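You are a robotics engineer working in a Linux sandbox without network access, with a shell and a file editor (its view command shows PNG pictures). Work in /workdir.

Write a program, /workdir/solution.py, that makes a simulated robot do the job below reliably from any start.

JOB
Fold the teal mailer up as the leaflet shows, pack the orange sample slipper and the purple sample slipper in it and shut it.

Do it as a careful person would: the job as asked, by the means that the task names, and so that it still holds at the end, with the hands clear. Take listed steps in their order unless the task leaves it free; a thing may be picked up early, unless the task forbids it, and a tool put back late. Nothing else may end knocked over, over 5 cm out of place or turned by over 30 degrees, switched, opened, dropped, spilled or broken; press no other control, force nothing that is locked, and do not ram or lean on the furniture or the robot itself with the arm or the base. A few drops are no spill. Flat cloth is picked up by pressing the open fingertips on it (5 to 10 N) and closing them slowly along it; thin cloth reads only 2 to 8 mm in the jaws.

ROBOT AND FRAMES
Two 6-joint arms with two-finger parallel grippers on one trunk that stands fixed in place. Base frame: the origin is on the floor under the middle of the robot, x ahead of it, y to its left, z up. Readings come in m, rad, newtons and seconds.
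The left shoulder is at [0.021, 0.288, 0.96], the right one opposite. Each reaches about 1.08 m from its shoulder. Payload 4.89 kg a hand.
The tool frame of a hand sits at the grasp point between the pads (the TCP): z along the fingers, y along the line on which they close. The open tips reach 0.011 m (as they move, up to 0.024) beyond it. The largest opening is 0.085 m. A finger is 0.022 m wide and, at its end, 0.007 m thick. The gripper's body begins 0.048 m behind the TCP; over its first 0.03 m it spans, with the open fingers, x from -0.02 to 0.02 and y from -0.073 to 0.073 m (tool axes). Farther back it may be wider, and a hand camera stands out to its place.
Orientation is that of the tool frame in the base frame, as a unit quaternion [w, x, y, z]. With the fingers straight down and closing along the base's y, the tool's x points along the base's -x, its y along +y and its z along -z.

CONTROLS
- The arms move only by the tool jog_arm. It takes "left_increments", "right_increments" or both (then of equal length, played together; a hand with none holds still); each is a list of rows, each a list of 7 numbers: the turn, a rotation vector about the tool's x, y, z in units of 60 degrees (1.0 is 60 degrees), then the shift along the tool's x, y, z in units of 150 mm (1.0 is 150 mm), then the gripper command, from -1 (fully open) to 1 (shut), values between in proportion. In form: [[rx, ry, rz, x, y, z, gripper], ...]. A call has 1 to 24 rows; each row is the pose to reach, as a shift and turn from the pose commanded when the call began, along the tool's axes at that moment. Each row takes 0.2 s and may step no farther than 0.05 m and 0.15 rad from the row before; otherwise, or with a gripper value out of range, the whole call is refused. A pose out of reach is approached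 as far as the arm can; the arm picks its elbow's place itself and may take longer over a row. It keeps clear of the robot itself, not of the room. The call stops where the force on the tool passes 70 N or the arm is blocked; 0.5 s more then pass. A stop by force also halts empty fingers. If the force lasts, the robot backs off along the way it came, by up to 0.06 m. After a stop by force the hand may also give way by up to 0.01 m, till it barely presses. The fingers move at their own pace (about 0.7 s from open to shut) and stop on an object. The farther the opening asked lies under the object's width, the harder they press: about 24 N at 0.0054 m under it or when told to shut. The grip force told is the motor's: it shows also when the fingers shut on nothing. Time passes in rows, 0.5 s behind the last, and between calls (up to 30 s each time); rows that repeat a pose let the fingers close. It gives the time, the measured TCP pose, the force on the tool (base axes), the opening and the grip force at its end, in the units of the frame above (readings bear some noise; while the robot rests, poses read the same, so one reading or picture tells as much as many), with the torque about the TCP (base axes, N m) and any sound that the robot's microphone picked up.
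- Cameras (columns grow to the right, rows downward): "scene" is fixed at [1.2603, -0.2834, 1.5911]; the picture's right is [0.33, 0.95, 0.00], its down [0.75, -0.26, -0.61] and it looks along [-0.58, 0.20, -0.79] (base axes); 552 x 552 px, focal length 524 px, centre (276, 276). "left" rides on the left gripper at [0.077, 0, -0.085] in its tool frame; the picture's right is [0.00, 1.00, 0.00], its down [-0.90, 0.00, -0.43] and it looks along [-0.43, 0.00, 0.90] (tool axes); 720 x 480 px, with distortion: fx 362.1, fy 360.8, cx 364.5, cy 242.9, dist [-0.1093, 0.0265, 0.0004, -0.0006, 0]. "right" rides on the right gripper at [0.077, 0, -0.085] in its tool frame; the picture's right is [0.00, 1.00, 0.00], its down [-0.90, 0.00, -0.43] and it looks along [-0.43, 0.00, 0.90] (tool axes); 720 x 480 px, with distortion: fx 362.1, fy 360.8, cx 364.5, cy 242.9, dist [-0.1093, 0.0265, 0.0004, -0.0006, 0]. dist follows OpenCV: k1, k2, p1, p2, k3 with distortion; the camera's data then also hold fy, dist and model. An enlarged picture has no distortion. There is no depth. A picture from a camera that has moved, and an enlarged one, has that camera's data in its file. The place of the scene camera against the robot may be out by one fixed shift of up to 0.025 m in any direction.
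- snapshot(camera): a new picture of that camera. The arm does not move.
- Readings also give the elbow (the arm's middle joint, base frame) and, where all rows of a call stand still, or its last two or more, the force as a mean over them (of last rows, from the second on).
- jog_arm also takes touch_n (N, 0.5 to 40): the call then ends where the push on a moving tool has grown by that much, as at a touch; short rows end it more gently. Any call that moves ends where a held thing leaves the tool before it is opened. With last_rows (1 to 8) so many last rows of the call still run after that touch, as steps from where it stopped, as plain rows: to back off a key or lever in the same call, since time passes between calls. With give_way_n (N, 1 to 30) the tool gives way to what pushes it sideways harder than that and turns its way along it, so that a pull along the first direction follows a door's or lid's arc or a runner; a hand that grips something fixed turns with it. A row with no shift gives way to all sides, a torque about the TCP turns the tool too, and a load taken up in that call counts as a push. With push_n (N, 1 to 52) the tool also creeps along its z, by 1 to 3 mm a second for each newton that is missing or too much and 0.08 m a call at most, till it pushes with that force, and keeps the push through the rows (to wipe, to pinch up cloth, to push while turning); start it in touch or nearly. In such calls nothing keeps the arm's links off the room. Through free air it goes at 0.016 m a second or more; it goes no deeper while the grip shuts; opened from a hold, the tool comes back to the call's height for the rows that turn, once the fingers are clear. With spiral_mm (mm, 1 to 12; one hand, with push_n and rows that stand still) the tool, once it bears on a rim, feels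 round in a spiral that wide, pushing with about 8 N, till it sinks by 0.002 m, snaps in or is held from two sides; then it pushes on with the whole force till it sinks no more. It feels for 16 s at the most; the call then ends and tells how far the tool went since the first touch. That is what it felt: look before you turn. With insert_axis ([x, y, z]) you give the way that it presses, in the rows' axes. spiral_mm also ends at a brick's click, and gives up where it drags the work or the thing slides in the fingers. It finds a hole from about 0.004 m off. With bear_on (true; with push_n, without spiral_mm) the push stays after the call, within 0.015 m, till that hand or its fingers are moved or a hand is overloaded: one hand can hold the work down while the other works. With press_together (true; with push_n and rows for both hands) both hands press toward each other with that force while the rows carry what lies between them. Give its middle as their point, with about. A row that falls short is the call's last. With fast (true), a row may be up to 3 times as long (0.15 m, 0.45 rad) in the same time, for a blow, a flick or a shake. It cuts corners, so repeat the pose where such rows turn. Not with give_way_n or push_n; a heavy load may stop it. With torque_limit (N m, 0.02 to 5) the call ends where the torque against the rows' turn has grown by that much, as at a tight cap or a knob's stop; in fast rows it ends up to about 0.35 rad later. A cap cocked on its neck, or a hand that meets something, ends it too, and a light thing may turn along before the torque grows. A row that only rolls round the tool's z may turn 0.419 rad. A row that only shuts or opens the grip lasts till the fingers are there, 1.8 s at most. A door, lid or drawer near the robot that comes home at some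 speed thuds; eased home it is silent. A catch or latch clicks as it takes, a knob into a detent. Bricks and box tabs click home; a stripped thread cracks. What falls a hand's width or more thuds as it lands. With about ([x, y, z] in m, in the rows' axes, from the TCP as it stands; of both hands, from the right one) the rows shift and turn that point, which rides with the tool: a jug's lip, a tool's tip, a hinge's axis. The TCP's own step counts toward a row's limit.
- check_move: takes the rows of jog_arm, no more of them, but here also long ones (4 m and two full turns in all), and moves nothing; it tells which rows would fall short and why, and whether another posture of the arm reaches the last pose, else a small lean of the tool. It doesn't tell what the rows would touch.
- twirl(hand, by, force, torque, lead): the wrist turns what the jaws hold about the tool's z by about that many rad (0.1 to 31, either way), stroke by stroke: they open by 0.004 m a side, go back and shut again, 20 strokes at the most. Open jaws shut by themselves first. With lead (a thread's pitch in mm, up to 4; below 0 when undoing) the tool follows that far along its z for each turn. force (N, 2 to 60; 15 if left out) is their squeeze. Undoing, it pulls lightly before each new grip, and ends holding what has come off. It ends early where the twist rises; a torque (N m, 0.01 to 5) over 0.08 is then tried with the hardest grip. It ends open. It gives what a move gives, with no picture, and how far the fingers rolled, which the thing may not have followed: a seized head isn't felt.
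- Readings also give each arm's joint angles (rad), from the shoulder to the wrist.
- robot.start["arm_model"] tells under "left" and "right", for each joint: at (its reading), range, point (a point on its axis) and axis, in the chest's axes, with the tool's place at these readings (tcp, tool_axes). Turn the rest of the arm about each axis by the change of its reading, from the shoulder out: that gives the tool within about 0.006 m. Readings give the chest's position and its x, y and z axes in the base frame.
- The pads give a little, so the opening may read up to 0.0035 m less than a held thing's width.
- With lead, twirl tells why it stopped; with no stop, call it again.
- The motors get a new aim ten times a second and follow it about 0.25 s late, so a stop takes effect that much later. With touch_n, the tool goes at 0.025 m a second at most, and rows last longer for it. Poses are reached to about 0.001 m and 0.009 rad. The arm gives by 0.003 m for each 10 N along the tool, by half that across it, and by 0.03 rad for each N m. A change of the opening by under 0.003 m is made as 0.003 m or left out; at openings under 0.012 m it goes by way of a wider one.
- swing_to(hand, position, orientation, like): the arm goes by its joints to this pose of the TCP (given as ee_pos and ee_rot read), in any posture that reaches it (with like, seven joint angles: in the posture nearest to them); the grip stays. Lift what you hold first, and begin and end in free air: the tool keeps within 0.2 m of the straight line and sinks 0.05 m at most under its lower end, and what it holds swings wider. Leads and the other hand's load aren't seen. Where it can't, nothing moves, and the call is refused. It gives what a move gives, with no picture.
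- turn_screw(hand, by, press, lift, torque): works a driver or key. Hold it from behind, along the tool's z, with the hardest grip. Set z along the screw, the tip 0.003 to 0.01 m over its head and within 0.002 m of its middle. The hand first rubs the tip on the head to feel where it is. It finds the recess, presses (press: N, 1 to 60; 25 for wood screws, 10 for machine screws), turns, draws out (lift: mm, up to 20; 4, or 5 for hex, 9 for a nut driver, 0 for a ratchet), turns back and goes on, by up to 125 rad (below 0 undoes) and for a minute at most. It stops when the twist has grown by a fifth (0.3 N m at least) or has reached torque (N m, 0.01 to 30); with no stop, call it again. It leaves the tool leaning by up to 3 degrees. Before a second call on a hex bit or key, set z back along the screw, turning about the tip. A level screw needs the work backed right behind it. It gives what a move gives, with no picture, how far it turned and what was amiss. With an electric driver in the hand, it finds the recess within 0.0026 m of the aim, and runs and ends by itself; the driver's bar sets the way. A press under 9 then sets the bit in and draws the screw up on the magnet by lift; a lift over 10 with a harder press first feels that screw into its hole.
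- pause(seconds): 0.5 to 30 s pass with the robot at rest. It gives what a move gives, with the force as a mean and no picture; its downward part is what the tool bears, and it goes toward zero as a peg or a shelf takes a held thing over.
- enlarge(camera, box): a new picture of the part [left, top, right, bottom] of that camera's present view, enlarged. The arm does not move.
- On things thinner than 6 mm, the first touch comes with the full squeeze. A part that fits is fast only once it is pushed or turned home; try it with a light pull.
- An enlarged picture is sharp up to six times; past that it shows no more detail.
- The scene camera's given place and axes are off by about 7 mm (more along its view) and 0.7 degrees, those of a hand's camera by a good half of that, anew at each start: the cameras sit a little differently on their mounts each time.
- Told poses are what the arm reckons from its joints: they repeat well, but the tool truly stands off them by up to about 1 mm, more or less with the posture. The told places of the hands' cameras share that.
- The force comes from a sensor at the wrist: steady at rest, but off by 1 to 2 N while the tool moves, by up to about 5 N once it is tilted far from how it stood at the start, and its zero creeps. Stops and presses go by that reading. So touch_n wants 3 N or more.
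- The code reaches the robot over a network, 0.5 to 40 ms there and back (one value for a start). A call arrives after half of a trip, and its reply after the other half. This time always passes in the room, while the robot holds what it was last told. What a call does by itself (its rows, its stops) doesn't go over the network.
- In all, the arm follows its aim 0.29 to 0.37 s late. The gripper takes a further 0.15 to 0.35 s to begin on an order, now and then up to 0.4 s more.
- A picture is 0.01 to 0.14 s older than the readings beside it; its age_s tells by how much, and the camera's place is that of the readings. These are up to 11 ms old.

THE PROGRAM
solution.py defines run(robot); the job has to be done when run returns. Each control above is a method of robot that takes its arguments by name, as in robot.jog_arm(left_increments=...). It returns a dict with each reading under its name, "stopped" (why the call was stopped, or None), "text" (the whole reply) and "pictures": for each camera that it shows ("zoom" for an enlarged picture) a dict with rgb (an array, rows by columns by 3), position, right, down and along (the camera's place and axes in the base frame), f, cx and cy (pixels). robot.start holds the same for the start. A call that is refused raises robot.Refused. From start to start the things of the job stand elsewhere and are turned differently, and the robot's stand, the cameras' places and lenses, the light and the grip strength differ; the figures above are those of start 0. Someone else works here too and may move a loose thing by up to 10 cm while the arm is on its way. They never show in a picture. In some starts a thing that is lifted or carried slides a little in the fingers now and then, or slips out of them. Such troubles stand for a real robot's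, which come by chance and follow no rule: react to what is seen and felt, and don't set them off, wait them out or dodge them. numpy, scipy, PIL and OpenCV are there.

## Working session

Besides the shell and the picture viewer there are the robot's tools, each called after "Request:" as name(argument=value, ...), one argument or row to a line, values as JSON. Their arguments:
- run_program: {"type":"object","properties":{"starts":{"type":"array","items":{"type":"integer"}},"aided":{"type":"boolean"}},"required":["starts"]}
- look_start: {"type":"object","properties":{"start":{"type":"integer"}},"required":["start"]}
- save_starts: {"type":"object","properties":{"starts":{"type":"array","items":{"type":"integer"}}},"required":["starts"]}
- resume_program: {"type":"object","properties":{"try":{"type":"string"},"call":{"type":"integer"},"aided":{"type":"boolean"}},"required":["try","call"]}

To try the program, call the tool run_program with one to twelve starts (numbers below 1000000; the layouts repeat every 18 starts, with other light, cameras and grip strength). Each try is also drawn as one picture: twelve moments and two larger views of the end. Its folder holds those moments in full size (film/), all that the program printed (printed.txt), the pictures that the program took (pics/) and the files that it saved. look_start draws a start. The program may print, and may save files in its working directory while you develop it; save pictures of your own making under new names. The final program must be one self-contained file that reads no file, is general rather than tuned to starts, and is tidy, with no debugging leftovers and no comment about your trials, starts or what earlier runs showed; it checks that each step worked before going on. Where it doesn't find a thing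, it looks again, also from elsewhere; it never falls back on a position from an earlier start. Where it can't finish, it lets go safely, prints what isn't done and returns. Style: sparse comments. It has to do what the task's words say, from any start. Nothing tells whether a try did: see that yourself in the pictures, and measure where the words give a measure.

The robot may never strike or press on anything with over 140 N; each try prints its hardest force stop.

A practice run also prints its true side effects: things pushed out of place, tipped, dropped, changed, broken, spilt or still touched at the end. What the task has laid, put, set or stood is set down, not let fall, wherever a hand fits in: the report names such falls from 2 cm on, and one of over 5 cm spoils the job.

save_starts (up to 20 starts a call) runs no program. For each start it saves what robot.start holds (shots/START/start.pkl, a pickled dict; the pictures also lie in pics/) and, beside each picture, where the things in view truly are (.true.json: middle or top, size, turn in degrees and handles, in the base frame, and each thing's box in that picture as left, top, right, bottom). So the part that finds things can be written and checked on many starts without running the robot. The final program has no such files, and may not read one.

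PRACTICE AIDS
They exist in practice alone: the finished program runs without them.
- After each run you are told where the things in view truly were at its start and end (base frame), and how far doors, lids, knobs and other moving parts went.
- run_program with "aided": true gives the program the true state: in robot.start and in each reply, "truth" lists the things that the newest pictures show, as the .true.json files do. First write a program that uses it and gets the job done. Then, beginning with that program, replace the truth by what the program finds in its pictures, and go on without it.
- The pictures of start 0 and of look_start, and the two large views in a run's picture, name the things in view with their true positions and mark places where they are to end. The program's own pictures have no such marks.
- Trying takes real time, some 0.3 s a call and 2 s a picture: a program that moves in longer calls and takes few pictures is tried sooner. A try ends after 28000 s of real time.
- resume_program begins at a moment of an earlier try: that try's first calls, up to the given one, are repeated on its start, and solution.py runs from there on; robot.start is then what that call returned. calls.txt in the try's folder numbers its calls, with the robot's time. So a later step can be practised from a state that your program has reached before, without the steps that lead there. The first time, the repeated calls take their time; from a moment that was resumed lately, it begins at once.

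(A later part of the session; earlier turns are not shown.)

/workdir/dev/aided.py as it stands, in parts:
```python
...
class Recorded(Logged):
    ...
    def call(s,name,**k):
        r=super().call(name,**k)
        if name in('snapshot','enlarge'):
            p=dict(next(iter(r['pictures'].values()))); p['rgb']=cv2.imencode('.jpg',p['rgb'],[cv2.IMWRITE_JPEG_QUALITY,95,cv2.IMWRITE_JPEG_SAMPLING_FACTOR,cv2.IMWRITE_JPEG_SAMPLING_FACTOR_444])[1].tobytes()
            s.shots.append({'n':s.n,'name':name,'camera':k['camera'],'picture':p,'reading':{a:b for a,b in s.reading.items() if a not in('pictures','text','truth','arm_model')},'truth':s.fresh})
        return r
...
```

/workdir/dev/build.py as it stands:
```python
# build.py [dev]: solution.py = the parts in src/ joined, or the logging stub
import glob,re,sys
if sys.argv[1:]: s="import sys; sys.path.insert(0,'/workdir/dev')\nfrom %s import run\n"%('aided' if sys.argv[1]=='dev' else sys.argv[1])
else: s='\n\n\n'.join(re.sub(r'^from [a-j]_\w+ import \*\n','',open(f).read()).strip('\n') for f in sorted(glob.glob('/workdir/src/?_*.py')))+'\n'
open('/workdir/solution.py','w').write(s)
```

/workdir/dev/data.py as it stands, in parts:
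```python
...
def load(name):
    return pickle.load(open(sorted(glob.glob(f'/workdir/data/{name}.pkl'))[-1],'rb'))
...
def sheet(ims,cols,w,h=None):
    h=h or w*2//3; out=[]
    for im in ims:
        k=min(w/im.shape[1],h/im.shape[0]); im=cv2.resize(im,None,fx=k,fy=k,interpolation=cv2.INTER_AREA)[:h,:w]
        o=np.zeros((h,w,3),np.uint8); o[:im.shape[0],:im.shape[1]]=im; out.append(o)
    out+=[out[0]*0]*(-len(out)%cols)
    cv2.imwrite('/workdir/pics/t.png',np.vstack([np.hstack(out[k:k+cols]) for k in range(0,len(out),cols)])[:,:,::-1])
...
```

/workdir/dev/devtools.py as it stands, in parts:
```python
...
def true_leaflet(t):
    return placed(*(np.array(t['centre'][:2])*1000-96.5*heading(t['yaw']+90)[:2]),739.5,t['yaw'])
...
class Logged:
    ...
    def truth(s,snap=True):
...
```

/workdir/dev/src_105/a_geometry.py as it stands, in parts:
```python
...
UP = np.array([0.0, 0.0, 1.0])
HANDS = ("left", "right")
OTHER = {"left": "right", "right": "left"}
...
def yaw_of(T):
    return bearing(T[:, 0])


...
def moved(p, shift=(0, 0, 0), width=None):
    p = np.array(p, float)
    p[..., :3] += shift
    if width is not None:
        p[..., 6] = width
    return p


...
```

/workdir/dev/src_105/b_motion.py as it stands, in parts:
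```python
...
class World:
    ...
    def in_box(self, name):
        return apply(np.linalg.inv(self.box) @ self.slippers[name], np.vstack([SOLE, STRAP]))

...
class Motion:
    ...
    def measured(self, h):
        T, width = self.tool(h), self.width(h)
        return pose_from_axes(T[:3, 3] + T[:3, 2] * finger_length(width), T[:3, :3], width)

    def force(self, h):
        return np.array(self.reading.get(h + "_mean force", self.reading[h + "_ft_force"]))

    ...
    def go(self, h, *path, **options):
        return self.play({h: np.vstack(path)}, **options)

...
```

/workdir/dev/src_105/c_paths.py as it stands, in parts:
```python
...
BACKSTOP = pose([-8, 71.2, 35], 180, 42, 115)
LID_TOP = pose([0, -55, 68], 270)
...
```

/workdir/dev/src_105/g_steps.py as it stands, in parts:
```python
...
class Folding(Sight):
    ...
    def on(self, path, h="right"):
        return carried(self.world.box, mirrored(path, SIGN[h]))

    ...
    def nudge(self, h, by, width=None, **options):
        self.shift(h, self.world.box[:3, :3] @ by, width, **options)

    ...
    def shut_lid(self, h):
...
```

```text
truly, at the start (base frame, m): teal mailer middle [0.749, 0.092, 0.741], turned 41.0 degrees; orange sample slipper middle [0.415, -0.026, 0.761], turned 172.0 degrees; teal mailer inside top [0.747, 0.096, 0.743], turned 41.0 degrees; purple sample slipper middle [0.982, 0.007, 0.761], turned 149.0 degrees; mailer leaflet middle [0.707, 0.479, 0.873], turned -6.0 degrees; teal mailer right lid wing middle [0.705, 0.318, 0.741], turned to 0.0 degrees (shut 90.0, open 0.0); teal mailer lid middle [0.62, 0.243, 0.741], turned to 0.0 degrees (shut 90.0, open 0.0); teal mailer left front ear middle [0.717, -0.066, 0.741], turned to -0.0 degrees (shut 90.0, open 0.0);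 teal mailer tuck flap middle [0.558, 0.315, 0.741], turned to -0.0 degrees (shut 90.0, open 0.0); teal mailer left inner wall middle [0.594, -0.041, 0.741], turned to 0.0 degrees (shut 90.0, open 0.0); teal mailer back wall middle [0.684, 0.168, 0.741], turned to -0.0 degrees (shut 90.0, open 0.0); teal mailer right back ear middle [0.782, 0.251, 0.741], turned to 0.0 degrees (shut 90.0, open 0.0); teal mailer left wall top middle [0.621, -0.018, 0.741], turned to 0.0 degrees (shut 90.0, open 0.0); teal mailer left outer wall middle [0.648, 0.006, 0.741], turned to 0.0 degrees (shut 90.0, open 0.0); teal mailer left lid wing middle [0.533, 0.17, 0.741], turned to 0.0 degrees (shut 90.0, open 0.0); teal mailer left back ear middle [0.588, 0.084, 0.741], turned to 0.0 degrees (shut 90.0, open 0.0)
truly, at the end (base frame, m): teal mailer middle [0.505, 0.016, 0.741], turned -89.0 degrees; teal mailer right wall top middle [0.506, -0.082, 0.806], turned to 91.2 degrees (shut 90.0, open 0.0); teal mailer left wall top middle [0.504, 0.113, 0.807], turned to 90.3 degrees (shut 90.0, open 0.0); teal mailer left lid wing middle [0.504, 0.105, 0.78], turned to 90.7 degrees (shut 90.0, open 0.0); teal mailer right lid wing middle [0.505, -0.074, 0.78], turned to 90.9 degrees (shut 90.0, open 0.0); teal mailer left outer wall middle [0.504, 0.117, 0.774], turned to 89.6 degrees (shut 90.0, open 0.0); teal mailer right outer wall middle [0.506, -0.086, 0.774], turned to 89.6 degrees (shut 90.0, open 0.0); teal mailer left inner wall middle [0.504, 0.109, 0.774], turned to 89.1 degrees (shut 90.0, open 0.0); teal mailer right inner wall middle [0.505, -0.078, 0.774], turned to 88.2 degrees (shut 90.0, open 0.0); teal mailer lid middle [0.505, 0.016, 0.804], turned to 91.0 degrees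 (shut 90.0, open 0.0); teal mailer right back ear middle [0.542, -0.082, 0.772], turned to 89.6 degrees (shut 90.0, open 0.0); teal mailer front wall middle [0.437, 0.015, 0.774], turned to 89.3 degrees (shut 90.0, open 0.0); teal mailer tuck flap middle [0.44, 0.015, 0.773], turned to 88.6 degrees (shut 90.0, open 0.0); teal mailer back wall middle [0.572, 0.016, 0.774], turned to 91.0 degrees (shut 90.0, open 0.0)
truly, parts that move: teal mailer right lid wing turns from 90 (shut) to 0 (open) degrees: 0 at the start, 0 to 172 on the way, 90.9 at the end; teal mailer lid turns from 90 (shut) to 0 (open) degrees: 0 at the start, -9.8 to 91 on the way, 91 at the end; teal mailer left front ear turns from 90 (shut) to 0 (open) degrees: -0 at the start, -78.9 to 168.4 on the way, 89.6 at the end; teal mailer tuck flap turns from 90 (shut) to 0 (open) degrees: -0 at the start, -0 to 115 on the way, 88.6 at the end; teal mailer left inner wall turns from 90 (shut) to 0 (open) degrees: 0 at the start, 0 to 110.6 on the way, 89.1 at the end; teal mailer back wall turns from 90 (shut) to 0 (open) degrees: -0 at the start, -0 to 159.1 on the way, 91 at the end; teal mailer right back ear turns from 90 (shut) to 0 (open) degrees: 0 at the start, -61.9 to 165.7 on the way, 89.6 at the end; teal mailer left wall top turns from 90 (shut) to 0 (open) degrees: 0 at the start, 0 to 98.4 on the way, 90.3 at the end
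The mailer is folded, packed and shut.

start 283: the program ran to its end; ended at 814 s after 489 calls; force stops 0; side effects: none; picture: runs/105_start283/film.png
truly, at the start (base frame, m): teal mailer middle [0.779, 0.025, 0.741], turned 13.0 degrees; orange sample slipper middle [0.4, -0.007, 0.761], turned -103.0 degrees; teal mailer inside top [0.778, 0.029, 0.743], turned 13.0 degrees; purple sample slipper middle [1.064, 0.186, 0.761], turned 26.0 degrees; teal mailer left front ear middle [0.676, -0.099, 0.741], turned to -0.0 degrees (shut 90.0, open 0.0); mailer leaflet middle [0.713, 0.484, 0.873], turned -1.0 degrees; teal mailer left lid wing middle [0.624, 0.195, 0.741], turned to 0.0 degrees (shut 90.0, open 0.0); teal mailer tuck flap middle [0.715, 0.311, 0.741], turned to -0.0 degrees (shut 90.0, open 0.0); teal mailer left inner wall middle [0.58, -0.02, 0.741], turned to 0.0 degrees (shut 90.0, open 0.0); teal mailer left wall top middle [0.614, -0.012, 0.741], turned to 0.0 degrees (shut 90.0, open 0.0); teal mailer lid middle [0.736, 0.219, 0.741], turned to -0.0 degrees (shut 90.0, open 0.0); teal mailer left outer wall middle [0.649, -0.004, 0.741], turned to 0.0 degrees (shut 90.0, open 0.0); teal mailer left back ear middle [0.633, 0.094, 0.741], turned to 0.0 degrees (shut 90.0, open 0.0); teal mailer front wall middle [0.801, -0.072, 0.741], turned to 0.0 degrees (shut 90.0, open 0.0); teal mailer back wall middle [0.757, 0.123, 0.741], turned to -0.0 degrees (shut 90.0, open 0.0); teal mailer right lid wing middle [0.847, 0.246, 0.741], turned to 0.0 degrees (shut 90.0, open 0.0)
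truly, at the end (base frame, m): teal mailer middle [0.492, -0.003, 0.741], turned -89.0 degrees; teal mailer left wall top middle [0.49, 0.095, 0.807], turned to 89.8 degrees (shut 90.0, open 0.0); teal mailer right wall top middle [0.495, -0.101, 0.806], turned to 91.0 degrees (shut 90.0, open 0.0); teal mailer right front ear middle [0.457, -0.102, 0.773], turned to 89.6 degrees (shut 90.0, open 0.0); teal mailer left lid wing middle [0.49, 0.086, 0.78], turned to 91.0 degrees (shut 90.0, open 0.0); teal mailer right lid wing middle [0.494, -0.092, 0.78], turned to 91.0 degrees (shut 90.0, open 0.0); teal mailer left outer wall middle [0.49, 0.098, 0.774], turned to 89.6 degrees (shut 90.0, open 0.0); teal mailer left inner wall middle [0.49, 0.091, 0.774], turned to 89.5 degrees (shut 90.0, open 0.0); teal mailer right outer wall middle [0.495, -0.104, 0.774], turned to 89.6 degrees (shut 90.0, open 0.0); teal mailer right inner wall middle [0.495, -0.097, 0.774], turned to 88.4 degrees (shut 90.0, open 0.0); teal mailer lid middle [0.493, -0.003, 0.804], turned to 91.0 degrees (shut 90.0, open 0.0); teal mailer front wall middle [0.424, -0.005, 0.774], turned to 89.3 degrees (shut 90.0, open 0.0); teal mailer tuck flap middle [0.427, -0.005, 0.773], turned to 88.6 degrees (shut 90.0, open 0.0); teal mailer back wall middle [0.559, -0.001, 0.774], turned to 91.0 degrees (shut 90.0, open 0.0)
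truly, parts that move: teal mailer left front ear turns from 90 (shut) to 0 (open) degrees: -0 at the start, -78.9 to 165.9 on the way, 89.6 at the end; teal mailer left lid wing turns from 90 (shut) to 0 (open) degrees: 0 at the start, 0 to 172 on the way, 91 at the end; teal mailer tuck flap turns from 90 (shut) to 0 (open) degrees: -0 at the start, -0 to 114.3 on the way, 88.6 at the end; teal mailer left inner wall turns from 90 (shut) to 0 (open) degrees: 0 at the start, 0 to 111.6 on the way, 89.5 at the end; teal mailer left wall top turns from 90 (shut) to 0 (open) degrees: 0 at the start, 0 to 98.6 on the way, 89.8 at the end; teal mailer lid turns from 90 (shut) to 0 (open) degrees: -0 at the start, -10 to 91.1 on the way, 91 at the end; teal mailer left outer wall turns from 90 (shut) to 0 (open) degrees: 0 at the start, -0.1 to 90.4 on the way, 89.6 at the end; teal mailer left back ear turns from 90 (shut) to 0 (open) degrees: 0 at the start, -67.2 to 169.1 on the way, 89.6 at the end
folding the front wall: the slipper has been moved
The mailer is folded, packed and shut.

start 286: the program ran to its end; ended at 773 s after 453 calls; force stops 0; side effects: none; picture: runs/105_start286/film.png
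truly, at the start (base frame, m): teal mailer middle [0.693, -0.048, 0.741], turned 56.0 degrees; orange sample slipper middle [0.363, 0.027, 0.761], turned -125.0 degrees; teal mailer inside top [0.69, -0.046, 0.743], turned 56.0 degrees; purple sample slipper middle [0.947, -0.03, 0.761], turned -10.0 degrees; mailer leaflet middle [0.765, 0.386, 0.873], turned -3.0 degrees; teal mailer right lid wing middle [0.592, 0.158, 0.741], turned to 0.0 degrees (shut 90.0, open 0.0); teal mailer right back ear middle [0.684, 0.113, 0.741], turned to 0.0 degrees (shut 90.0, open 0.0); teal mailer left inner wall middle [0.578, -0.218, 0.741], turned to 0.0 degrees (shut 90.0, open 0.0); teal mailer left wall top middle [0.598, -0.188, 0.741], turned to 0.0 degrees (shut 90.0, open 0.0); teal mailer left back ear middle [0.54, -0.099, 0.741], turned to 0.0 degrees (shut 90.0, open 0.0); teal mailer left outer wall middle [0.618, -0.159, 0.741], turned to 0.0 degrees (shut 90.0, open 0.0); teal mailer right inner wall middle [0.808, 0.121, 0.741], turned to 0.0 degrees (shut 90.0, open 0.0); teal mailer right wall top middle [0.789, 0.092, 0.741], turned to 0.0 degrees (shut 90.0, open 0.0); teal mailer right outer wall middle [0.768, 0.062, 0.741], turned to 0.0 degrees (shut 90.0, open 0.0); teal mailer lid middle [0.529, 0.063, 0.741], turned to -0.0 degrees (shut 90.0, open 0.0); teal mailer left front ear middle [0.703, -0.21, 0.741], turned to -0.0 degrees (shut 90.0, open 0.0)
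truly, at the end (base frame, m): teal mailer middle [0.441, -0.034, 0.741], turned -90.0 degrees; teal mailer left wall top middle [0.441, 0.064, 0.806], turned to 91.2 degrees (shut 90.0, open 0.0); teal mailer right wall top middle [0.442, -0.132, 0.806], turned to 92.2 degrees (shut 90.0, open 0.0); teal mailer left lid wing middle [0.441, 0.055, 0.78], turned to 91.0 degrees (shut 90.0, open 0.0); teal mailer right lid wing middle [0.441, -0.123, 0.78], turned to 90.9 degrees (shut 90.0, open 0.0); teal mailer left outer wall middle [0.441, 0.067, 0.774], turned to 89.6 degrees (shut 90.0, open 0.0); teal mailer right outer wall middle [0.442, -0.135, 0.774], turned to 89.6 degrees (shut 90.0, open 0.0); teal mailer left inner wall middle [0.441, 0.06, 0.774], turned to 88.2 degrees (shut 90.0, open 0.0); teal mailer right inner wall middle [0.442, -0.128, 0.774], turned to 87.2 degrees (shut 90.0, open 0.0); teal mailer lid middle [0.442, -0.034, 0.804], turned to 91.0 degrees (shut 90.0, open 0.0); teal mailer right back ear middle [0.478, -0.132, 0.772], turned to 89.6 degrees (shut 90.0, open 0.0); teal mailer front wall middle [0.373, -0.034, 0.774], turned to 89.3 degrees (shut 90.0, open 0.0); teal mailer tuck flap middle [0.376, -0.034, 0.773], turned to 88.6 degrees (shut 90.0, open 0.0); teal mailer back wall middle [0.508, -0.034, 0.774], turned to 91.0 degrees (shut 90.0, open 0.0)
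truly, parts that move: teal mailer right lid wing turns from 90 (shut) to 0 (open) degrees: 0 at the start, 0 to 172 on the way, 90.9 at the end; teal mailer right back ear turns from 90 (shut) to 0 (open) degrees: 0 at the start, -68.1 to 164.1 on the way, 89.6 at the end; teal mailer left inner wall turns from 90 (shut) to 0 (open) degrees: 0 at the start, 0 to 109 on the way, 88.2 at the end; teal mailer left wall top turns from 90 (shut) to 0 (open) degrees: 0 at the start, 0 to 99.4 on the way, 91.2 at the end; teal mailer left back ear turns from 90 (shut) to 0 (open) degrees: 0 at the start, -68.1 to 167.6 on the way, 89.6 at the end; teal mailer left outer wall turns from 90 (shut) to 0 (open) degrees: 0 at the start, 0 to 90.4 on the way, 89.6 at the end; teal mailer right inner wall turns from 90 (shut) to 0 (open) degrees: 0 at the start, 0 to 106.1 on the way, 87.2 at the end; teal mailer right wall top turns from 90 (shut) to 0 (open) degrees: 0 at the start, 0 to 98.6 on the way, 92.2 at the end
The mailer is folded, packed and shut.

start 287: the program ran to its end; ended at 934 s after 553 calls; force stops 0; side effects: none; picture: runs/105_start287/film.png
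truly, at the start (base frame, m): teal mailer middle [0.802, -0.006, 0.741], turned 41.0 degrees; orange sample slipper middle [0.399, -0.01, 0.761], turned -145.0 degrees; teal mailer inside top [0.799, -0.002, 0.743], turned 41.0 degrees; purple sample slipper middle [1.039, -0.029, 0.761], turned -7.0 degrees; teal mailer tuck flap middle [0.61, 0.216, 0.741], turned to -0.0 degrees (shut 90.0, open 0.0); mailer leaflet middle [0.718, 0.473, 0.873], turned 1.0 degrees; teal mailer lid middle [0.672, 0.145, 0.741], turned to 0.0 degrees (shut 90.0, open 0.0); teal mailer right lid wing middle [0.757, 0.22, 0.741], turned to 0.0 degrees (shut 90.0, open 0.0); teal mailer left front ear middle [0.769, -0.164, 0.741], turned to -0.0 degrees (shut 90.0, open 0.0); teal mailer left inner wall middle [0.647, -0.139, 0.741], turned to 0.0 degrees (shut 90.0, open 0.0); teal mailer left lid wing middle [0.585, 0.071, 0.741], turned to 0.0 degrees (shut 90.0, open 0.0); teal mailer left wall top middle [0.673, -0.116, 0.741], turned to 0.0 degrees (shut 90.0, open 0.0); teal mailer left outer wall middle [0.701, -0.093, 0.741], turned to 0.0 degrees (shut 90.0, open 0.0); teal mailer back wall middle [0.736, 0.07, 0.741], turned to -0.0 degrees (shut 90.0, open 0.0); teal mailer right back ear middle [0.834, 0.153, 0.741], turned to 0.0 degrees (shut 90.0, open 0.0); teal mailer left back ear middle [0.64, -0.015, 0.741], turned to 0.0 degrees (shut 90.0, open 0.0)
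truly, at the end (base frame, m): teal mailer middle [0.457, 0.005, 0.741], turned -90.0 degrees; teal mailer left wall top middle [0.457, 0.102, 0.807], turned to 89.4 degrees (shut 90.0, open 0.0); teal mailer right wall top middle [0.458, -0.093, 0.807], turned to 90.2 degrees (shut 90.0, open 0.0); teal mailer left lid wing middle [0.457, 0.094, 0.78], turned to 90.9 degrees (shut 90.0, open 0.0); teal mailer right lid wing middle [0.458, -0.085, 0.78], turned to 90.9 degrees (shut 90.0, open 0.0); teal mailer left outer wall middle [0.457, 0.106, 0.774], turned to 89.6 degrees (shut 90.0, open 0.0); teal mailer left inner wall middle [0.457, 0.098, 0.775], turned to 89.9 degrees (shut 90.0, open 0.0); teal mailer right outer wall middle [0.458, -0.096, 0.774], turned to 89.6 degrees (shut 90.0, open 0.0); teal mailer right inner wall middle [0.458, -0.089, 0.774], turned to 89.1 degrees (shut 90.0, open 0.0); teal mailer lid middle [0.458, 0.005, 0.804], turned to 91.0 degrees (shut 90.0, open 0.0); teal mailer front wall middle [0.39, 0.004, 0.774], turned to 89.3 degrees (shut 90.0, open 0.0); teal mailer tuck flap middle [0.393, 0.004, 0.773], turned to 88.6 degrees (shut 90.0, open 0.0); teal mailer back wall middle [0.524, 0.005, 0.774], turned to 91.0 degrees (shut 90.0, open 0.0)
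truly, parts that move: teal mailer tuck flap turns from 90 (shut) to 0 (open) degrees: -0 at the start, -0 to 114 on the way, 88.6 at the end; teal mailer lid turns from 90 (shut) to 0 (open) degrees: 0 at the start, -9.4 to 91 on the way, 91 at the end; teal mailer right lid wing turns from 90 (shut) to 0 (open) degrees: 0 at the start, 0 to 172 on the way, 90.9 at the end; teal mailer left front ear turns from 90 (shut) to 0 (open) degrees: -0 at the start, -78.9 to 167.3 on the way, 89.6 at the end; teal mailer left inner wall turns from 90 (shut) to 0 (open) degrees: 0 at the start, -0.4 to 111 on the way, 89.9 at the end; teal mailer left lid wing turns from 90 (shut) to 0 (open) degrees: 0 at the start, 0 to 172 on the way, 90.9 at the end; teal mailer left wall top turns from 90 (shut) to 0 (open) degrees: 0 at the start, 0 to 98.2 on the way, 89.4 at the end; teal mailer left outer wall turns from 90 (shut) to 0 (open) degrees: 0 at the start, 0 to 90.4 on the way, 89.6 at the end
The mailer is folded, packed and shut.
```

```bash
cd /workdir; ls runs/105_start254/pics/*.png | tail -42 | xargs -n1 basename | tr '\n' ' '; ls runs/105_start254/film; grep -n "def shut_lid" -A36 src/g_steps.py; grep -n "def shutting_path" -A22 src/c_paths.py; cd dev; python3 - <<'EOF'
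from data import *
fs=sorted(glob.glob('/workdir/runs/105_start254/pics/*_zoom.png'))
sheet([cv2.imread(f)[:,:,::-1] for f in fs[-12:]],4,400,330); print([f[-12:] for f in fs[-12:]])
EOF
```

```text
390_left.png 391_right.png 392_zoom.png 396_left.png 397_right.png 398_zoom.png 402_left.png 403_right.png 404_zoom.png 410_left.png 411_right.png 412_zoom.png 418_left.png 419_right.png 420_zoom.png 423_left.png 424_right.png 425_zoom.png 428_left.png 429_right.png 430_zoom.png 441_left.png 442_right.png 443_zoom.png 445_left.png 446_right.png 447_zoom.png 460_left.png 461_right.png 462_zoom.png 464_left.png 465_right.png 466_zoom.png 477_left.png 478_right.png 479_zoom.png 481_left.png 482_right.png 483_zoom.png 509_left.png 510_right.png 511_zoom.png 00_0s.png
01_28s.png
02_72s.png
03_100s.png
04_131s.png
05_173s.png
06_248s.png
07_308s.png
08_386s.png
09_481s.png
10_662s.png
11_762s.png
290:    def shut_lid(self, h):
291-        self.back_up(h)
292-        path = self.on(shutting_path(self.world.folds["lid"]), h)
293-        self.travel(h, moved(path[0], UP * 10), ("lid", "tuck"))
294-        for p in path:
295-            self.go(h, p, step=8, loose=True)
296-        self.nudge(h, -UP * 9, step=4)
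297-        self.nudge(h, UP * 30, width=0)
298-        self.go(h, self.on(moved(LID_TOP, UP * 30)), rest=1)
299-        zero = self.force(h)
300-        self.go(h, self.on([moved(LID_TOP, UP * z) for z in (4, -7)]), step=6, rest=1)
301-        if self.felt(h, zero)[2] > 3:
302-            self.world.folds.update(lid=90, tuck=90)
303-        self.nudge(h, UP * 60)
304-        self.nudge(OTHER[h], [0, 15, 10])
155:def shutting_path(first):
156-    """With one finger on the lid and one on the tuck flap, leads the flap in behind the front wall."""
157-    path, width, lean = [], 42, 30
158-    for lid, tuck in ((12, 45), (18, 55), (24, 68), (30, 82), (40, 96), (50, 108), (58, 114), (64, 114), (68, 113),
159-                      (72, 110)):
160-        lid = max(lid, min(first - 3, 54))
161-        T = panel_frames({"back": 90, "lid": lid, "tuck": tuck})["tuck"]
162-        reach = min(width * cos(lid - lean) / sin(tuck) - 1.5, 40)
163-        front = apply(T, [0, TUCK_Y + reach, 0])
164-        path.append(pose(front + width / 2 * np.array([0, cos(lean), sin(lean)]), 0, lean, 270, width))
165-    for lid, width, lean in ((73, 60, 22), (76, 75, 10), (82, 80, 0), (90, 80, 0)):
166-        rear = apply(panel_frames({"back": 90, "lid": lid})["lid"], [0, TUCK_Y - 33, 0])
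167-        path.append(pose(rear - width / 2 * np.array([0, cos(lean), sin(lean)]), 0, lean, 270, width))
168-    return np.array(path)
169-
170-
171-WALL_TOP = pose([-35, -HALF_Y, 67.7], 270, 20, 180)
172-BACKSTOP = pose([-8, 71.2, 35], 180, 42, 115)
173-LID_TOP = pose([0, -55, 68], 270)
174-SHOVES = np.array([[66, 0, 16 + 9 * abs(sin(lean)), pitch, lean, camera, 0]
175-                   for lean in (0, -15, 15, -30, 30) for pitch in (-20, -30) for camera in (90, 270)])
176-
177-
['404_zoom.png', '412_zoom.png', '420_zoom.png', '425_zoom.png', '430_zoom.png', '443_zoom.png', '447_zoom.png', '462_zoom.png', '466_zoom.png', '479_zoom.png', '483_zoom.png', '511_zoom.png']
```

View /workdir/pics/t.png

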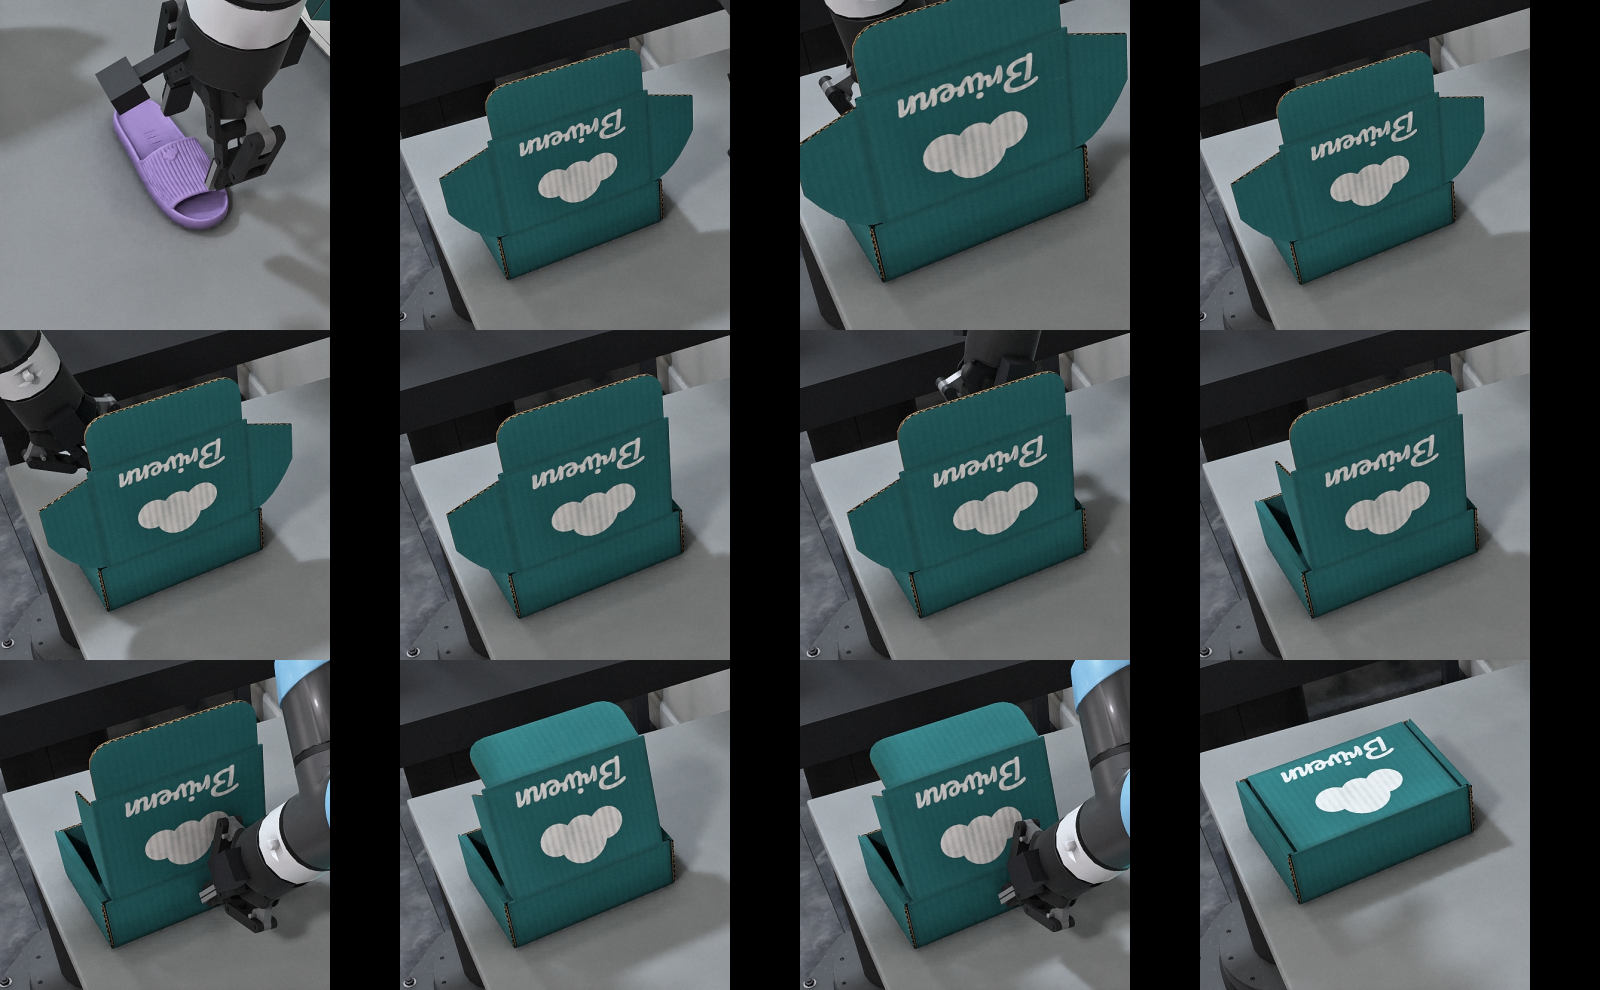

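```bash
cd /workdir/dev; python3 - <<'EOF'
from data import *
import json
def crop(run,name,box,half=135):
    f=f'/workdir/runs/{run}/pics/{name}'; im=cv2.imread(f+'.png')[:,:,::-1]; j=json.load(open(f+'.json'))
    d=np.array(box)-j['position']; z=d@j['along']; u=j['cx']+j['f']*(d@j['right'])/z; v=j['cy']+j['f']*(d@j['down'])/z; e=half/1000*j['f']/z
    return cv2.resize(im[max(int(v-e*.8),0):int(v+e*.8),max(int(u-e),0):int(u+e)],None,fx=3,fy=3,interpolation=cv2.INTER_CUBIC)
sheet([crop('105_start254',n,(0.475,0,0.775)) for n in ('423_left','424_right','460_left','461_right','509_left','510_right')],3,480,380)
EOF
```

```text
(no output)
```

View /workdir/pics/t.png

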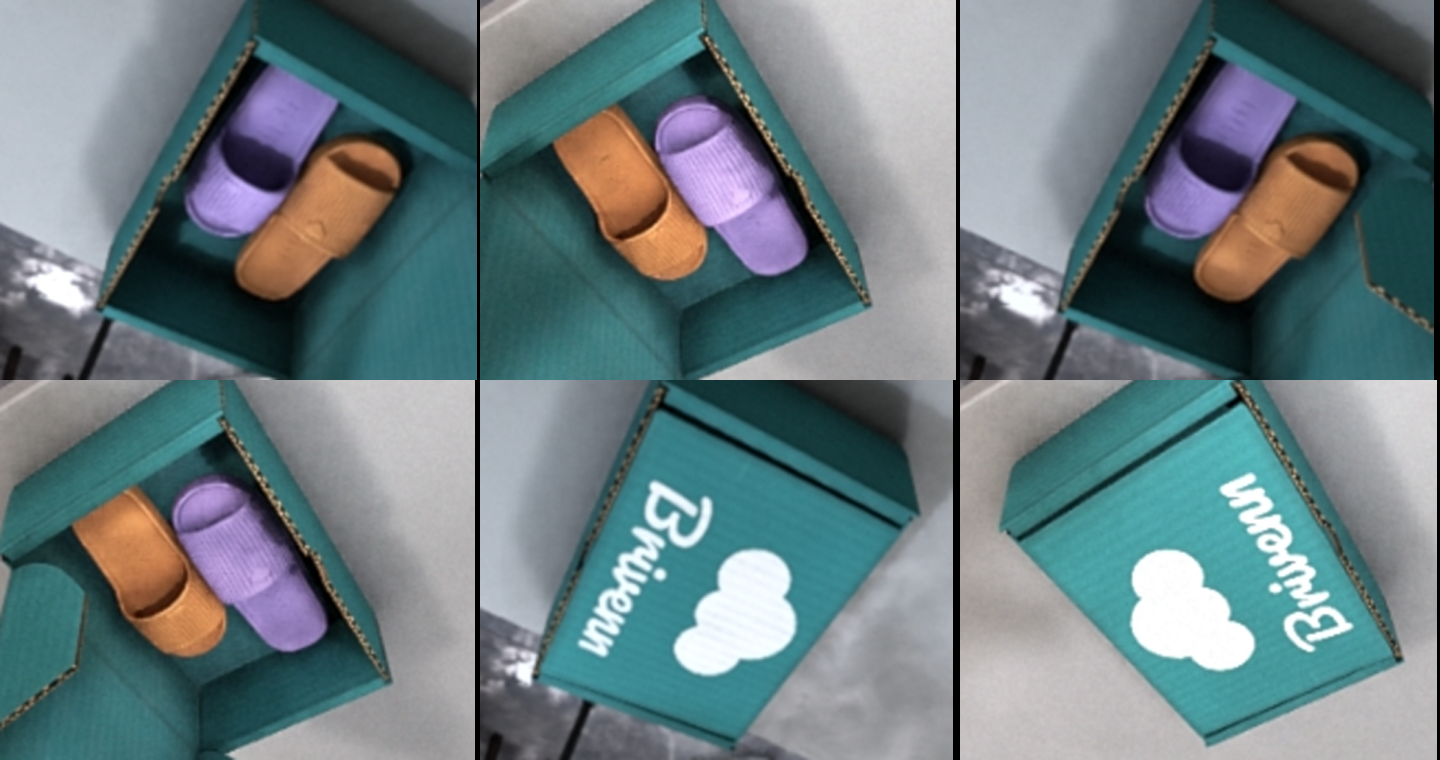

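```bash
cd /workdir; grep -h "shut_lid" runs/096_start240/log.txt | tail -8 | sed -E 's/ F=[0-9]+.*(Lid=[0-9]+).*(Tk=[0-9]+)[^a-z]*/ \1 \2 /' | cut -c1-130; echo clicks: $(grep -h "shut_lid" runs/0[5-9]*/log.txt | grep -c click); grep -n -E "^(HALF_X|WALL|TUCK_Y|WING_X|CARD)|\"tuck\":|wing" src/a_geometry.py | cut -c1-170; grep -n "def nudge" -A5 src/g_steps.py; grep -n "class View" -A32 src/d_views.py | cut -c1-150; grep -n "def view(" -A22 src/f_sight.py | cut -c1-150
```

```text
#493 shut_lid<fold R[  0.5 -69.9  83.4] f[0.2 1.  2.6] w81 Lid=78 Tk=99 lfe=90 lbe=90 lT=90 lW=91 rfe=90 rT=92 rI=88 rW=90 | BOX [
#494 shut_lid<fold (l f[-1.  4.  2.]) R[  0.4 -71.8  68.9] f[-0.7  1.6  2.6] w81 Lid=88 Tk=92 lfe=90 lbe=90 lT=90 lW=91 rfe=90 rT=
#495 nudge<shut_lid (l f[-1.  4.  2.]) R[  0.5 -69.5  63.5] f[0.7 2.3 9.4] w82 g4 Lid=91 Tk=89 lfe=90 lbe=90 lT=90 lW=91 rfe=90 rT
#496 nudge<shut_lid R[  0.4 -71.3  88.9] f[-0.5  0.6 -0.3] w0 Lid=91 Tk=89 lfe=90 lbe=90 lT=90 lI=89 lW=91 rfe=90 rbe=90 rT=92 | B
#497 shut_lid<fold (l f[-1.  4.  2.]) R[  0.5 -55.5  98.5] f[-0.6  0.1 -0.1] w0 Lid=91 Tk=89 lbe=90 lO=90 lT=90 lI=89 lW=91 rbe=90
#498 shut_lid<fold R[  0.  -55.   64.1] f[ 0.5 -1.2  7.9] w0 Lid=91 Tk=89 lfe=90 lbe=90 lT=90 lW=91 rfe=90 rT=92 rI=88 rW=90 | BOX
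#499 nudge<shut_lid (l f[-1.  3.  2.]) R[  0.4 -55.3 121.4] f[-0.3  0.3  0.3] w0 Lid=91 Tk=89 lbe=90 lO=90 lT=90 lI=89 lW=91 rbe=9
#500 nudge<shut_lid L[-7.8 85.5 45. ] f[-0.7  3.1  1.8] w0 Lid=91 Tk=89 lbe=90 lO=90 lT=90 lI=89 lW=91 rbe=90 rT=92 rW=90 | BOX [ 
clicks: 0
92:CARD = 3.0
93:HALF_X, HALF_Y = 100.5, 67.6
94:WALL, EAR_X, WING_X, TUCK_Y = 64.7, 97.3, 89.5, 264.0
111:        "tuck": ("lid", (0, TUCK_Y), 90, tuck + [(-x, y) for x, y in tuck[::-1]]),
114:    wing = [(WING_X, 135.5), (100, 137.5), (112, 146), (122, 156), (133, 171), (144, 191), (144, 237.5),
121:                ("wing", "lid", WING_X, wing),
220:    """How far the fingertips reach beyond the TCP; they swing forward as they close."""
28:    def nudge(self, h, by, width=None, **options):
29-        self.shift(h, self.world.box[:3, :3] @ by, width, **options)
30-
31-    def expect(self, h, **folds):
32-        self.world.folds.update({f"{h} {name}".replace("_", " "): angle for name, angle in folds.items()})
33-
14:class View:
15-    """One picture, split into layers that tell how teal, orange, purple and light each pixel is."""
16-
17-    def __init__(self, picture, camera, mount, robot_balls):
18-        self.camera, self.mount, self.seat, self.seated = camera, mount, None, None
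19-        self.told = frame(np.array(picture["position"]) * 1000,
20-                          np.c_[picture["right"], picture["down"], picture["along"]])
21-        self.focal = np.array([picture["f"], picture.get("fy", picture["f"])])
22-        self.centre = np.array([picture["cx"], picture["cy"]]) - 0.5
23-        self.dist = np.array(picture.get("dist", np.zeros(5)), float)
24-        rgb = cv2.GaussianBlur(picture["rgb"].astype(np.float32), (0, 0), 0.6) + 8
25-        logs = np.log(rgb)
26-        green, blue = np.moveaxis(np.diff(logs, axis=2) - camera.cast, 2, 0)
27-        self.layers = {"teal": np.clip((green - (np.abs(blue) - 0.1).clip(0)) / 0.6, 0, 1),
28-                       "orange": np.clip(np.minimum((rgb[..., 0] > 250) - green, -blue) / 0.35, 0, 1),
29-                       "purple": np.clip(np.minimum(-green / 0.12, (blue + 0.3 * green) / 0.28), 0, 1),
30-                       "tint": rgb[..., 1] - rgb[..., 0] * np.exp(camera.cast[0]),
31-                       "light": logs.mean(2), "clear": self.unblocked(logs.shape[:2], robot_balls)}
32-
33-    @property
34-    def pose(self):
35-        if self.seat is not self.camera.seat:
36-            self.seat = self.camera.seat
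37-            fix = frame(self.seat[:3], Rotation.from_rotvec(self.seat[3:]).as_matrix())
38-            self.seated = self.mount @ fix @ np.linalg.inv(self.mount) @ self.told
39-        return self.seated
40-
41-    def rays(self, pixels):
42-        plain = ((pixels - self.centre) / self.focal).reshape(-1, 1, 2)
43-        xy = cv2.undistortPoints(plain, np.eye(3), self.dist)[:, 0]
44-        return unit(np.c_[xy, np.ones(len(xy))]) @ self.pose[:3, :3].T
45-
46-    def unblocked(self, shape, balls):
70:    def view(self, camera, around=None):
71-        """A new picture; with points given, one enlarged round them."""
72-        if around is None:
73-            picture = self.call("snapshot", camera=camera)["pictures"][camera]
74-        else:
75-            pixels, size = self.scene.project(around), np.array(self.scene.layers["teal"].shape[::-1])
76-            half = np.clip(np.ptp(pixels, axis=0).max() / 2 + 25, 80, size.min() / 2)
77-            middle = np.clip((pixels.min(0) + pixels.max(0)) / 2, half, size - half)
78-            box = np.r_[middle - half, middle + half].astype(int).tolist()
79-            picture = self.call("enlarge", camera=camera, box=box)["pictures"]["zoom"]
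80-        balls = np.vstack([self.arms[h].solve(self.measured(h))[2][0] for h in HANDS])
81-        mount = frame(np.array(picture["position"]) * 1000, self.tool(camera)[:3, :3] if camera in HANDS else np.eye(3))
82-        return View(picture, self.cameras[camera], mount, balls)
83-
84-    def masked(self, views):
85-        return [view.without([leaflet_face(self.world.leaflet)]) for view in views]
86-
87-    def views(self, around=None):
88-        """A picture from each camera, as the hands stand now."""
89-        if around is None:
90-            around = apply(self.world.box, card_outline(self.world.folds))
91-        return self.masked([self.view(h) for h in HANDS] + [self.view("scene", around)])
92-
```

```bash
cd /workdir; tail -34 runs/105_start254/calls.txt | awk '{printf "%s:%s ",$1,substr($4,1,3)}'; echo; grep -n "def back_up" -A8 src/g_steps.py; grep -n "def felt" -A3 src/g_steps.py; cat > dev/s_254.py <<'EOF'
from aided import *
class X(Watched):
    def back_up(s,h):
        s.go(OTHER[h],s.on(BACKSTOP,h),step=6,rest=1)
def run(robot):
    b=X(robot); W=b.world
    for c in HANDS: b.call('snapshot',camera=c)
    b.truth(); W.corner=pickle.load(open('/workdir/dev/corners.pkl','rb'))[254%18]; W.box[2,3]=739.5
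    if W.leaflet is None: W.leaflet=true_leaflet({'centre':[0.745,0.487],'yaw':-5})
    for n in W.slippers:
        P=W.in_box(n); T=np.linalg.inv(W.box)@W.slippers[n]; print(n,T[:3,3],round(yaw_of(T)),'min',P.min(0),'max',P.max(0))
    h=max(HANDS,key=lambda h:b.aim[h][2]); b.aim[OTHER[h]][6]=0; b.shut_lid(h)
    for z in (-7,-10):
        b.go(h,b.on([moved(LID_TOP,UP*k) for k in (8,z)]),step=6,rest=2); print(z,b.force(h),b.measured(h)[2]-739.5,b.seen['teal mailer lid']['now'])
        b.nudge(h,UP*30,rest=3); print('  free',b.seen['teal mailer lid']['now'])
EOF
python3 dev/build.py s_254
```

```text
431:sna 432:sna 433:enl 434:jog 435:sna 436:sna 437:enl 438:jog 439:jog 440:jog 441:jog 442:jog 443:jog 444:jog 445:jog 446:jog 447:jog 448:jog 449:jog 450:jog 451:jog 452:jog 453:jog 454:jog 455:jog 456:jog 457:jog 458:jog 459:jog 460:jog 461:jog 462:sna 463:sna 464:enl 
270:    def back_up(self, h):
271-        """Stands the other hand behind the back wall, so that the mailer cannot slide away."""
272-        self.travel(OTHER[h], self.on(moved(BACKSTOP, [0, 12, 0]), h))
273-        self.confirm()
274-        self.go(OTHER[h], self.on(BACKSTOP, h))
275-
276-    def fold_tuck(self, h):
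277-        folds = self.world.folds
278-        self.back_up(h)
25:    def felt(self, h, zero):
26-        return (self.force(h) - zero) @ self.world.box[:3, :3]
27-
28-    def nudge(self, h, by, width=None, **options):
```

Request:
resume_program(
  try="105_start254",
  call=434,
  aided=true,
)

```text
start 254: the program ran to its end; ended at 761 s after 29 calls; force stops 0; side effects: none; picture: runs/106_start254/film.png
truly, at the start (base frame, m): teal mailer middle [0.733, 0.081, 0.741], turned 28.0 degrees; orange sample slipper middle [0.35, 0.03, 0.761], turned 21.0 degrees; teal mailer inside top [0.731, 0.084, 0.743], turned 28.0 degrees; purple sample slipper middle [1.052, 0.111, 0.761], turned 29.0 degrees; mailer leaflet middle [0.745, 0.487, 0.873], turned -5.0 degrees; teal mailer tuck flap middle [0.595, 0.339, 0.741], turned to -0.0 degrees (shut 90.0, open 0.0); teal mailer lid middle [0.64, 0.256, 0.741], turned to -0.0 degrees (shut 90.0, open 0.0); teal mailer left front ear middle [0.667, -0.067, 0.741], turned to -0.0 degrees (shut 90.0, open 0.0); teal mailer right lid wing middle [0.74, 0.311, 0.741], turned to 0.0 degrees (shut 90.0, open 0.0); teal mailer left lid wing middle [0.539, 0.204, 0.741], turned to 0.0 degrees (shut 90.0, open 0.0); teal mailer back wall middle [0.686, 0.169, 0.741], turned to -0.0 degrees (shut 90.0, open 0.0); teal mailer left inner wall middle [0.553, -0.016, 0.741], turned to 0.0 degrees (shut 90.0, open 0.0); teal mailer front wall middle [0.78, -0.007, 0.741], turned to 0.0 degrees (shut 90.0, open 0.0); teal mailer left wall top middle [0.584, 0.001, 0.741], turned to 0.0 degrees (shut 90.0, open 0.0); teal mailer right back ear middle [0.8, 0.228, 0.741], turned to 0.0 degrees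 (shut 90.0, open 0.0); teal mailer left outer wall middle [0.615, 0.018, 0.741], turned to 0.0 degrees (shut 90.0, open 0.0)
truly, at the end (base frame, m): teal mailer middle [0.469, -0.002, 0.741], turned -87.0 degrees; teal mailer lid middle [0.47, -0.002, 0.804], turned to 91.5 degrees (shut 90.0, open 0.0); teal mailer back wall middle [0.536, 0.001, 0.774], turned to 90.5 degrees (shut 90.0, open 0.0); teal mailer tuck flap middle [0.404, -0.004, 0.773], turned to 88.1 degrees (shut 90.0, open 0.0); teal mailer front wall middle [0.401, -0.005, 0.774], turned to 89.3 degrees (shut 90.0, open 0.0); teal mailer left wall top middle [0.465, 0.096, 0.807], turned to 90.1 degrees (shut 90.0, open 0.0); teal mailer right wall top middle [0.473, -0.099, 0.806], turned to 91.7 degrees (shut 90.0, open 0.0); teal mailer right lid wing middle [0.473, -0.091, 0.78], turned to 90.9 degrees (shut 90.0, open 0.0); teal mailer left lid wing middle [0.465, 0.088, 0.78], turned to 89.1 degrees (shut 90.0, open 0.0); teal mailer left inner wall middle [0.465, 0.092, 0.774], turned to 89.2 degrees (shut 90.0, open 0.0); teal mailer left front ear middle [0.427, 0.094, 0.773], turned to 89.6 degrees (shut 90.0, open 0.0); teal mailer right inner wall middle [0.473, -0.095, 0.774], turned to 87.7 degrees (shut 90.0, open 0.0); teal mailer right front ear middle [0.436, -0.101, 0.773], turned to 89.6 degrees (shut 90.0, open 0.0); teal mailer left back ear middle [0.501, 0.098, 0.772], turned to 89.6 degrees (shut 90.0, open 0.0); teal mailer left outer wall middle [0.465, 0.099, 0.774], turned to 89.6 degrees (shut 90.0, open 0.0); teal mailer right outer wall middle [0.473, -0.103, 0.774], turned to 89.6 degrees (shut 90.0, open 0.0)
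truly, parts that move: teal mailer tuck flap turns from 90 (shut) to 0 (open) degrees: -0 at the start, -0 to 113.1 on the way, 88.1 at the end; teal mailer lid turns from 90 (shut) to 0 (open) degrees: -0 at the start, -10.3 to 91.5 on the way, 91.5 at the end; teal mailer left front ear turns from 90 (shut) to 0 (open) degrees: -0 at the start, -78.9 to 170.2 on the way, 89.6 at the end; teal mailer right lid wing turns from 90 (shut) to 0 (open) degrees: 0 at the start, 0 to 172 on the way, 90.9 at the end; teal mailer left lid wing turns from 90 (shut) to 0 (open) degrees: 0 at the start, 0 to 172 on the way, 89.1 at the end; teal mailer back wall turns from 90 (shut) to 0 (open) degrees: -0 at the start, -0 to 160.9 on the way, 90.5 at the end; teal mailer left inner wall turns from 90 (shut) to 0 (open) degrees: 0 at the start, 0 to 105 on the way, 89.2 at the end; teal mailer front wall turns from 90 (shut) to 0 (open) degrees: 0 at the start, 0 to 162.1 on the way, 89.3 at the end
orange [12.1 32.3  3. ] 176 min [-56.9   6.8   4. ] max [81.3 61.  43.6]
purple [-19.4 -22.9   3. ] 0 min [-88.5 -49.7   4. ] max [49.6  4.3 43.6]
-7 [-1.5 -1.9  9.8] 64.88326766581793 91.5
  free 91.5
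-10 [-4.2 -3.  17.3] 64.78341292858886 91.5
  free 91.5
```

```bash
cd /workdir; grep -h -E "shut_lid|^#[0-9]+ (nudge|run)? ?[LR]" runs/106_start254/log.txt | tail -16 | sed -E 's/ F=[0-9]+.*(Lid=[0-9]+).*(Tk=[0-9]+)[^a-z]*/ \1 \2 /' | cut -c1-105; python3 dev/build.py
```

```text
#14 shut_lid R[  0.4 -39.3  92.6] f[ 0.4 -5.3  5.9] w43 g3 Lid=66 Tk=111 lbe=90 lO=90 lT=91 lI=88 lW=91 r
#15 shut_lid R[  0.2 -41.2  87.8] f[ 0.1 -2.6  5.4] w44 g4 Lid=69 Tk=109 lbe=90 lO=90 lT=91 lI=88 lW=91 r
#16 shut_lid R[  0.2 -54.5  86. ] f[-0.2 -0.7  4.5] w60 Lid=70 Tk=102 lbe=90 lO=90 lT=91 lI=88 lW=91 rO=9
#17 shut_lid R[  0.3 -64.9  86.6] f[-1.1  0.6  3.1] w76 Lid=72 Tk=102 lbe=90 lO=90 lT=91 lI=88 lW=91 rO=9
#18 shut_lid R[  0.5 -70.7  81.9] f[-0.3  0.2  2. ] w81 Lid=79 Tk=98 lbe=90 lO=90 lT=91 lI=88 lW=91 rO=90
#19 shut_lid R[  0.4 -69.2  72.4] f[0.1 2.1 9.5] w82 g5 Lid=85 Tk=95 lbe=90 lO=90 lT=91 lI=88 lW=89 rO=90
#20 nudge<shut_lid R[  0.  -70.   63.1] f[-0.2  3.3  7.9] w83 g3 Lid=86 Tk=94 lbe=90 lO=90 lT=91 lI=89 lW
#21 nudge<shut_lid R[  0.4 -71.9  88.3] f[-1.   0.   0.2] w11 Lid=85 Tk=94 lbe=90 lO=90 lT=90 lI=89 lW=89
#22 shut_lid R[  0.  -55.8  97.9] f[-0.3 -0.1  0.1] w0 Lid=85 Tk=94 lbe=90 lO=90 lT=90 lI=89 lW=89 rO=90 
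#23 shut_lid R[  0.1 -55.4  64.9] f[ 2.  -1.5 10.7] w0 Lid=91 Tk=88 lbe=90 lO=90 lT=90 lI=89 lW=89 rO=90 
#24 nudge<shut_lid R[  0.2 -55.6 121.4] f[-0.4 -0.3 -0.5] w0 Lid=91 Tk=88 lbe=90 lO=90 lT=90 lI=89 lW=89 
#25 nudge<shut_lid L[-7.2 86.5 45.4] f[ 0.4 -0.9  0. ] w0 Lid=91 Tk=88 lbe=90 lO=90 lT=90 lI=89 lW=89 rO=
#26  R[  0.2 -55.6  64.9] f[ 1.9 -1.6  9.8] w0 Lid=92 Tk=88 lbe=90 lO=90 lT=90 lI=89 lW=89 rO=90 rT=92 rW
#27 nudge R[  0.3 -55.5  90.8] f[-0.5  0.5  0.6] w0 Lid=92 Tk=88 lbe=90 lO=90 lT=90 lI=89 lW=89 rO=90 rT=
#28  R[  0.6 -55.4  64.8] f[ 2.9 -4.3 17.3] w0 Lid=92 Tk=88 lbe=90 lO=90 lT=90 lI=89 lW=89 rO=90 rT=92 rW
#29 nudge R[  0.  -55.7  88. ] f[-0.3 -0.2  0.7] w0 Lid=92 Tk=88 lbe=90 lO=90 lT=90 lI=89 lW=89 rO=90 rT=
```

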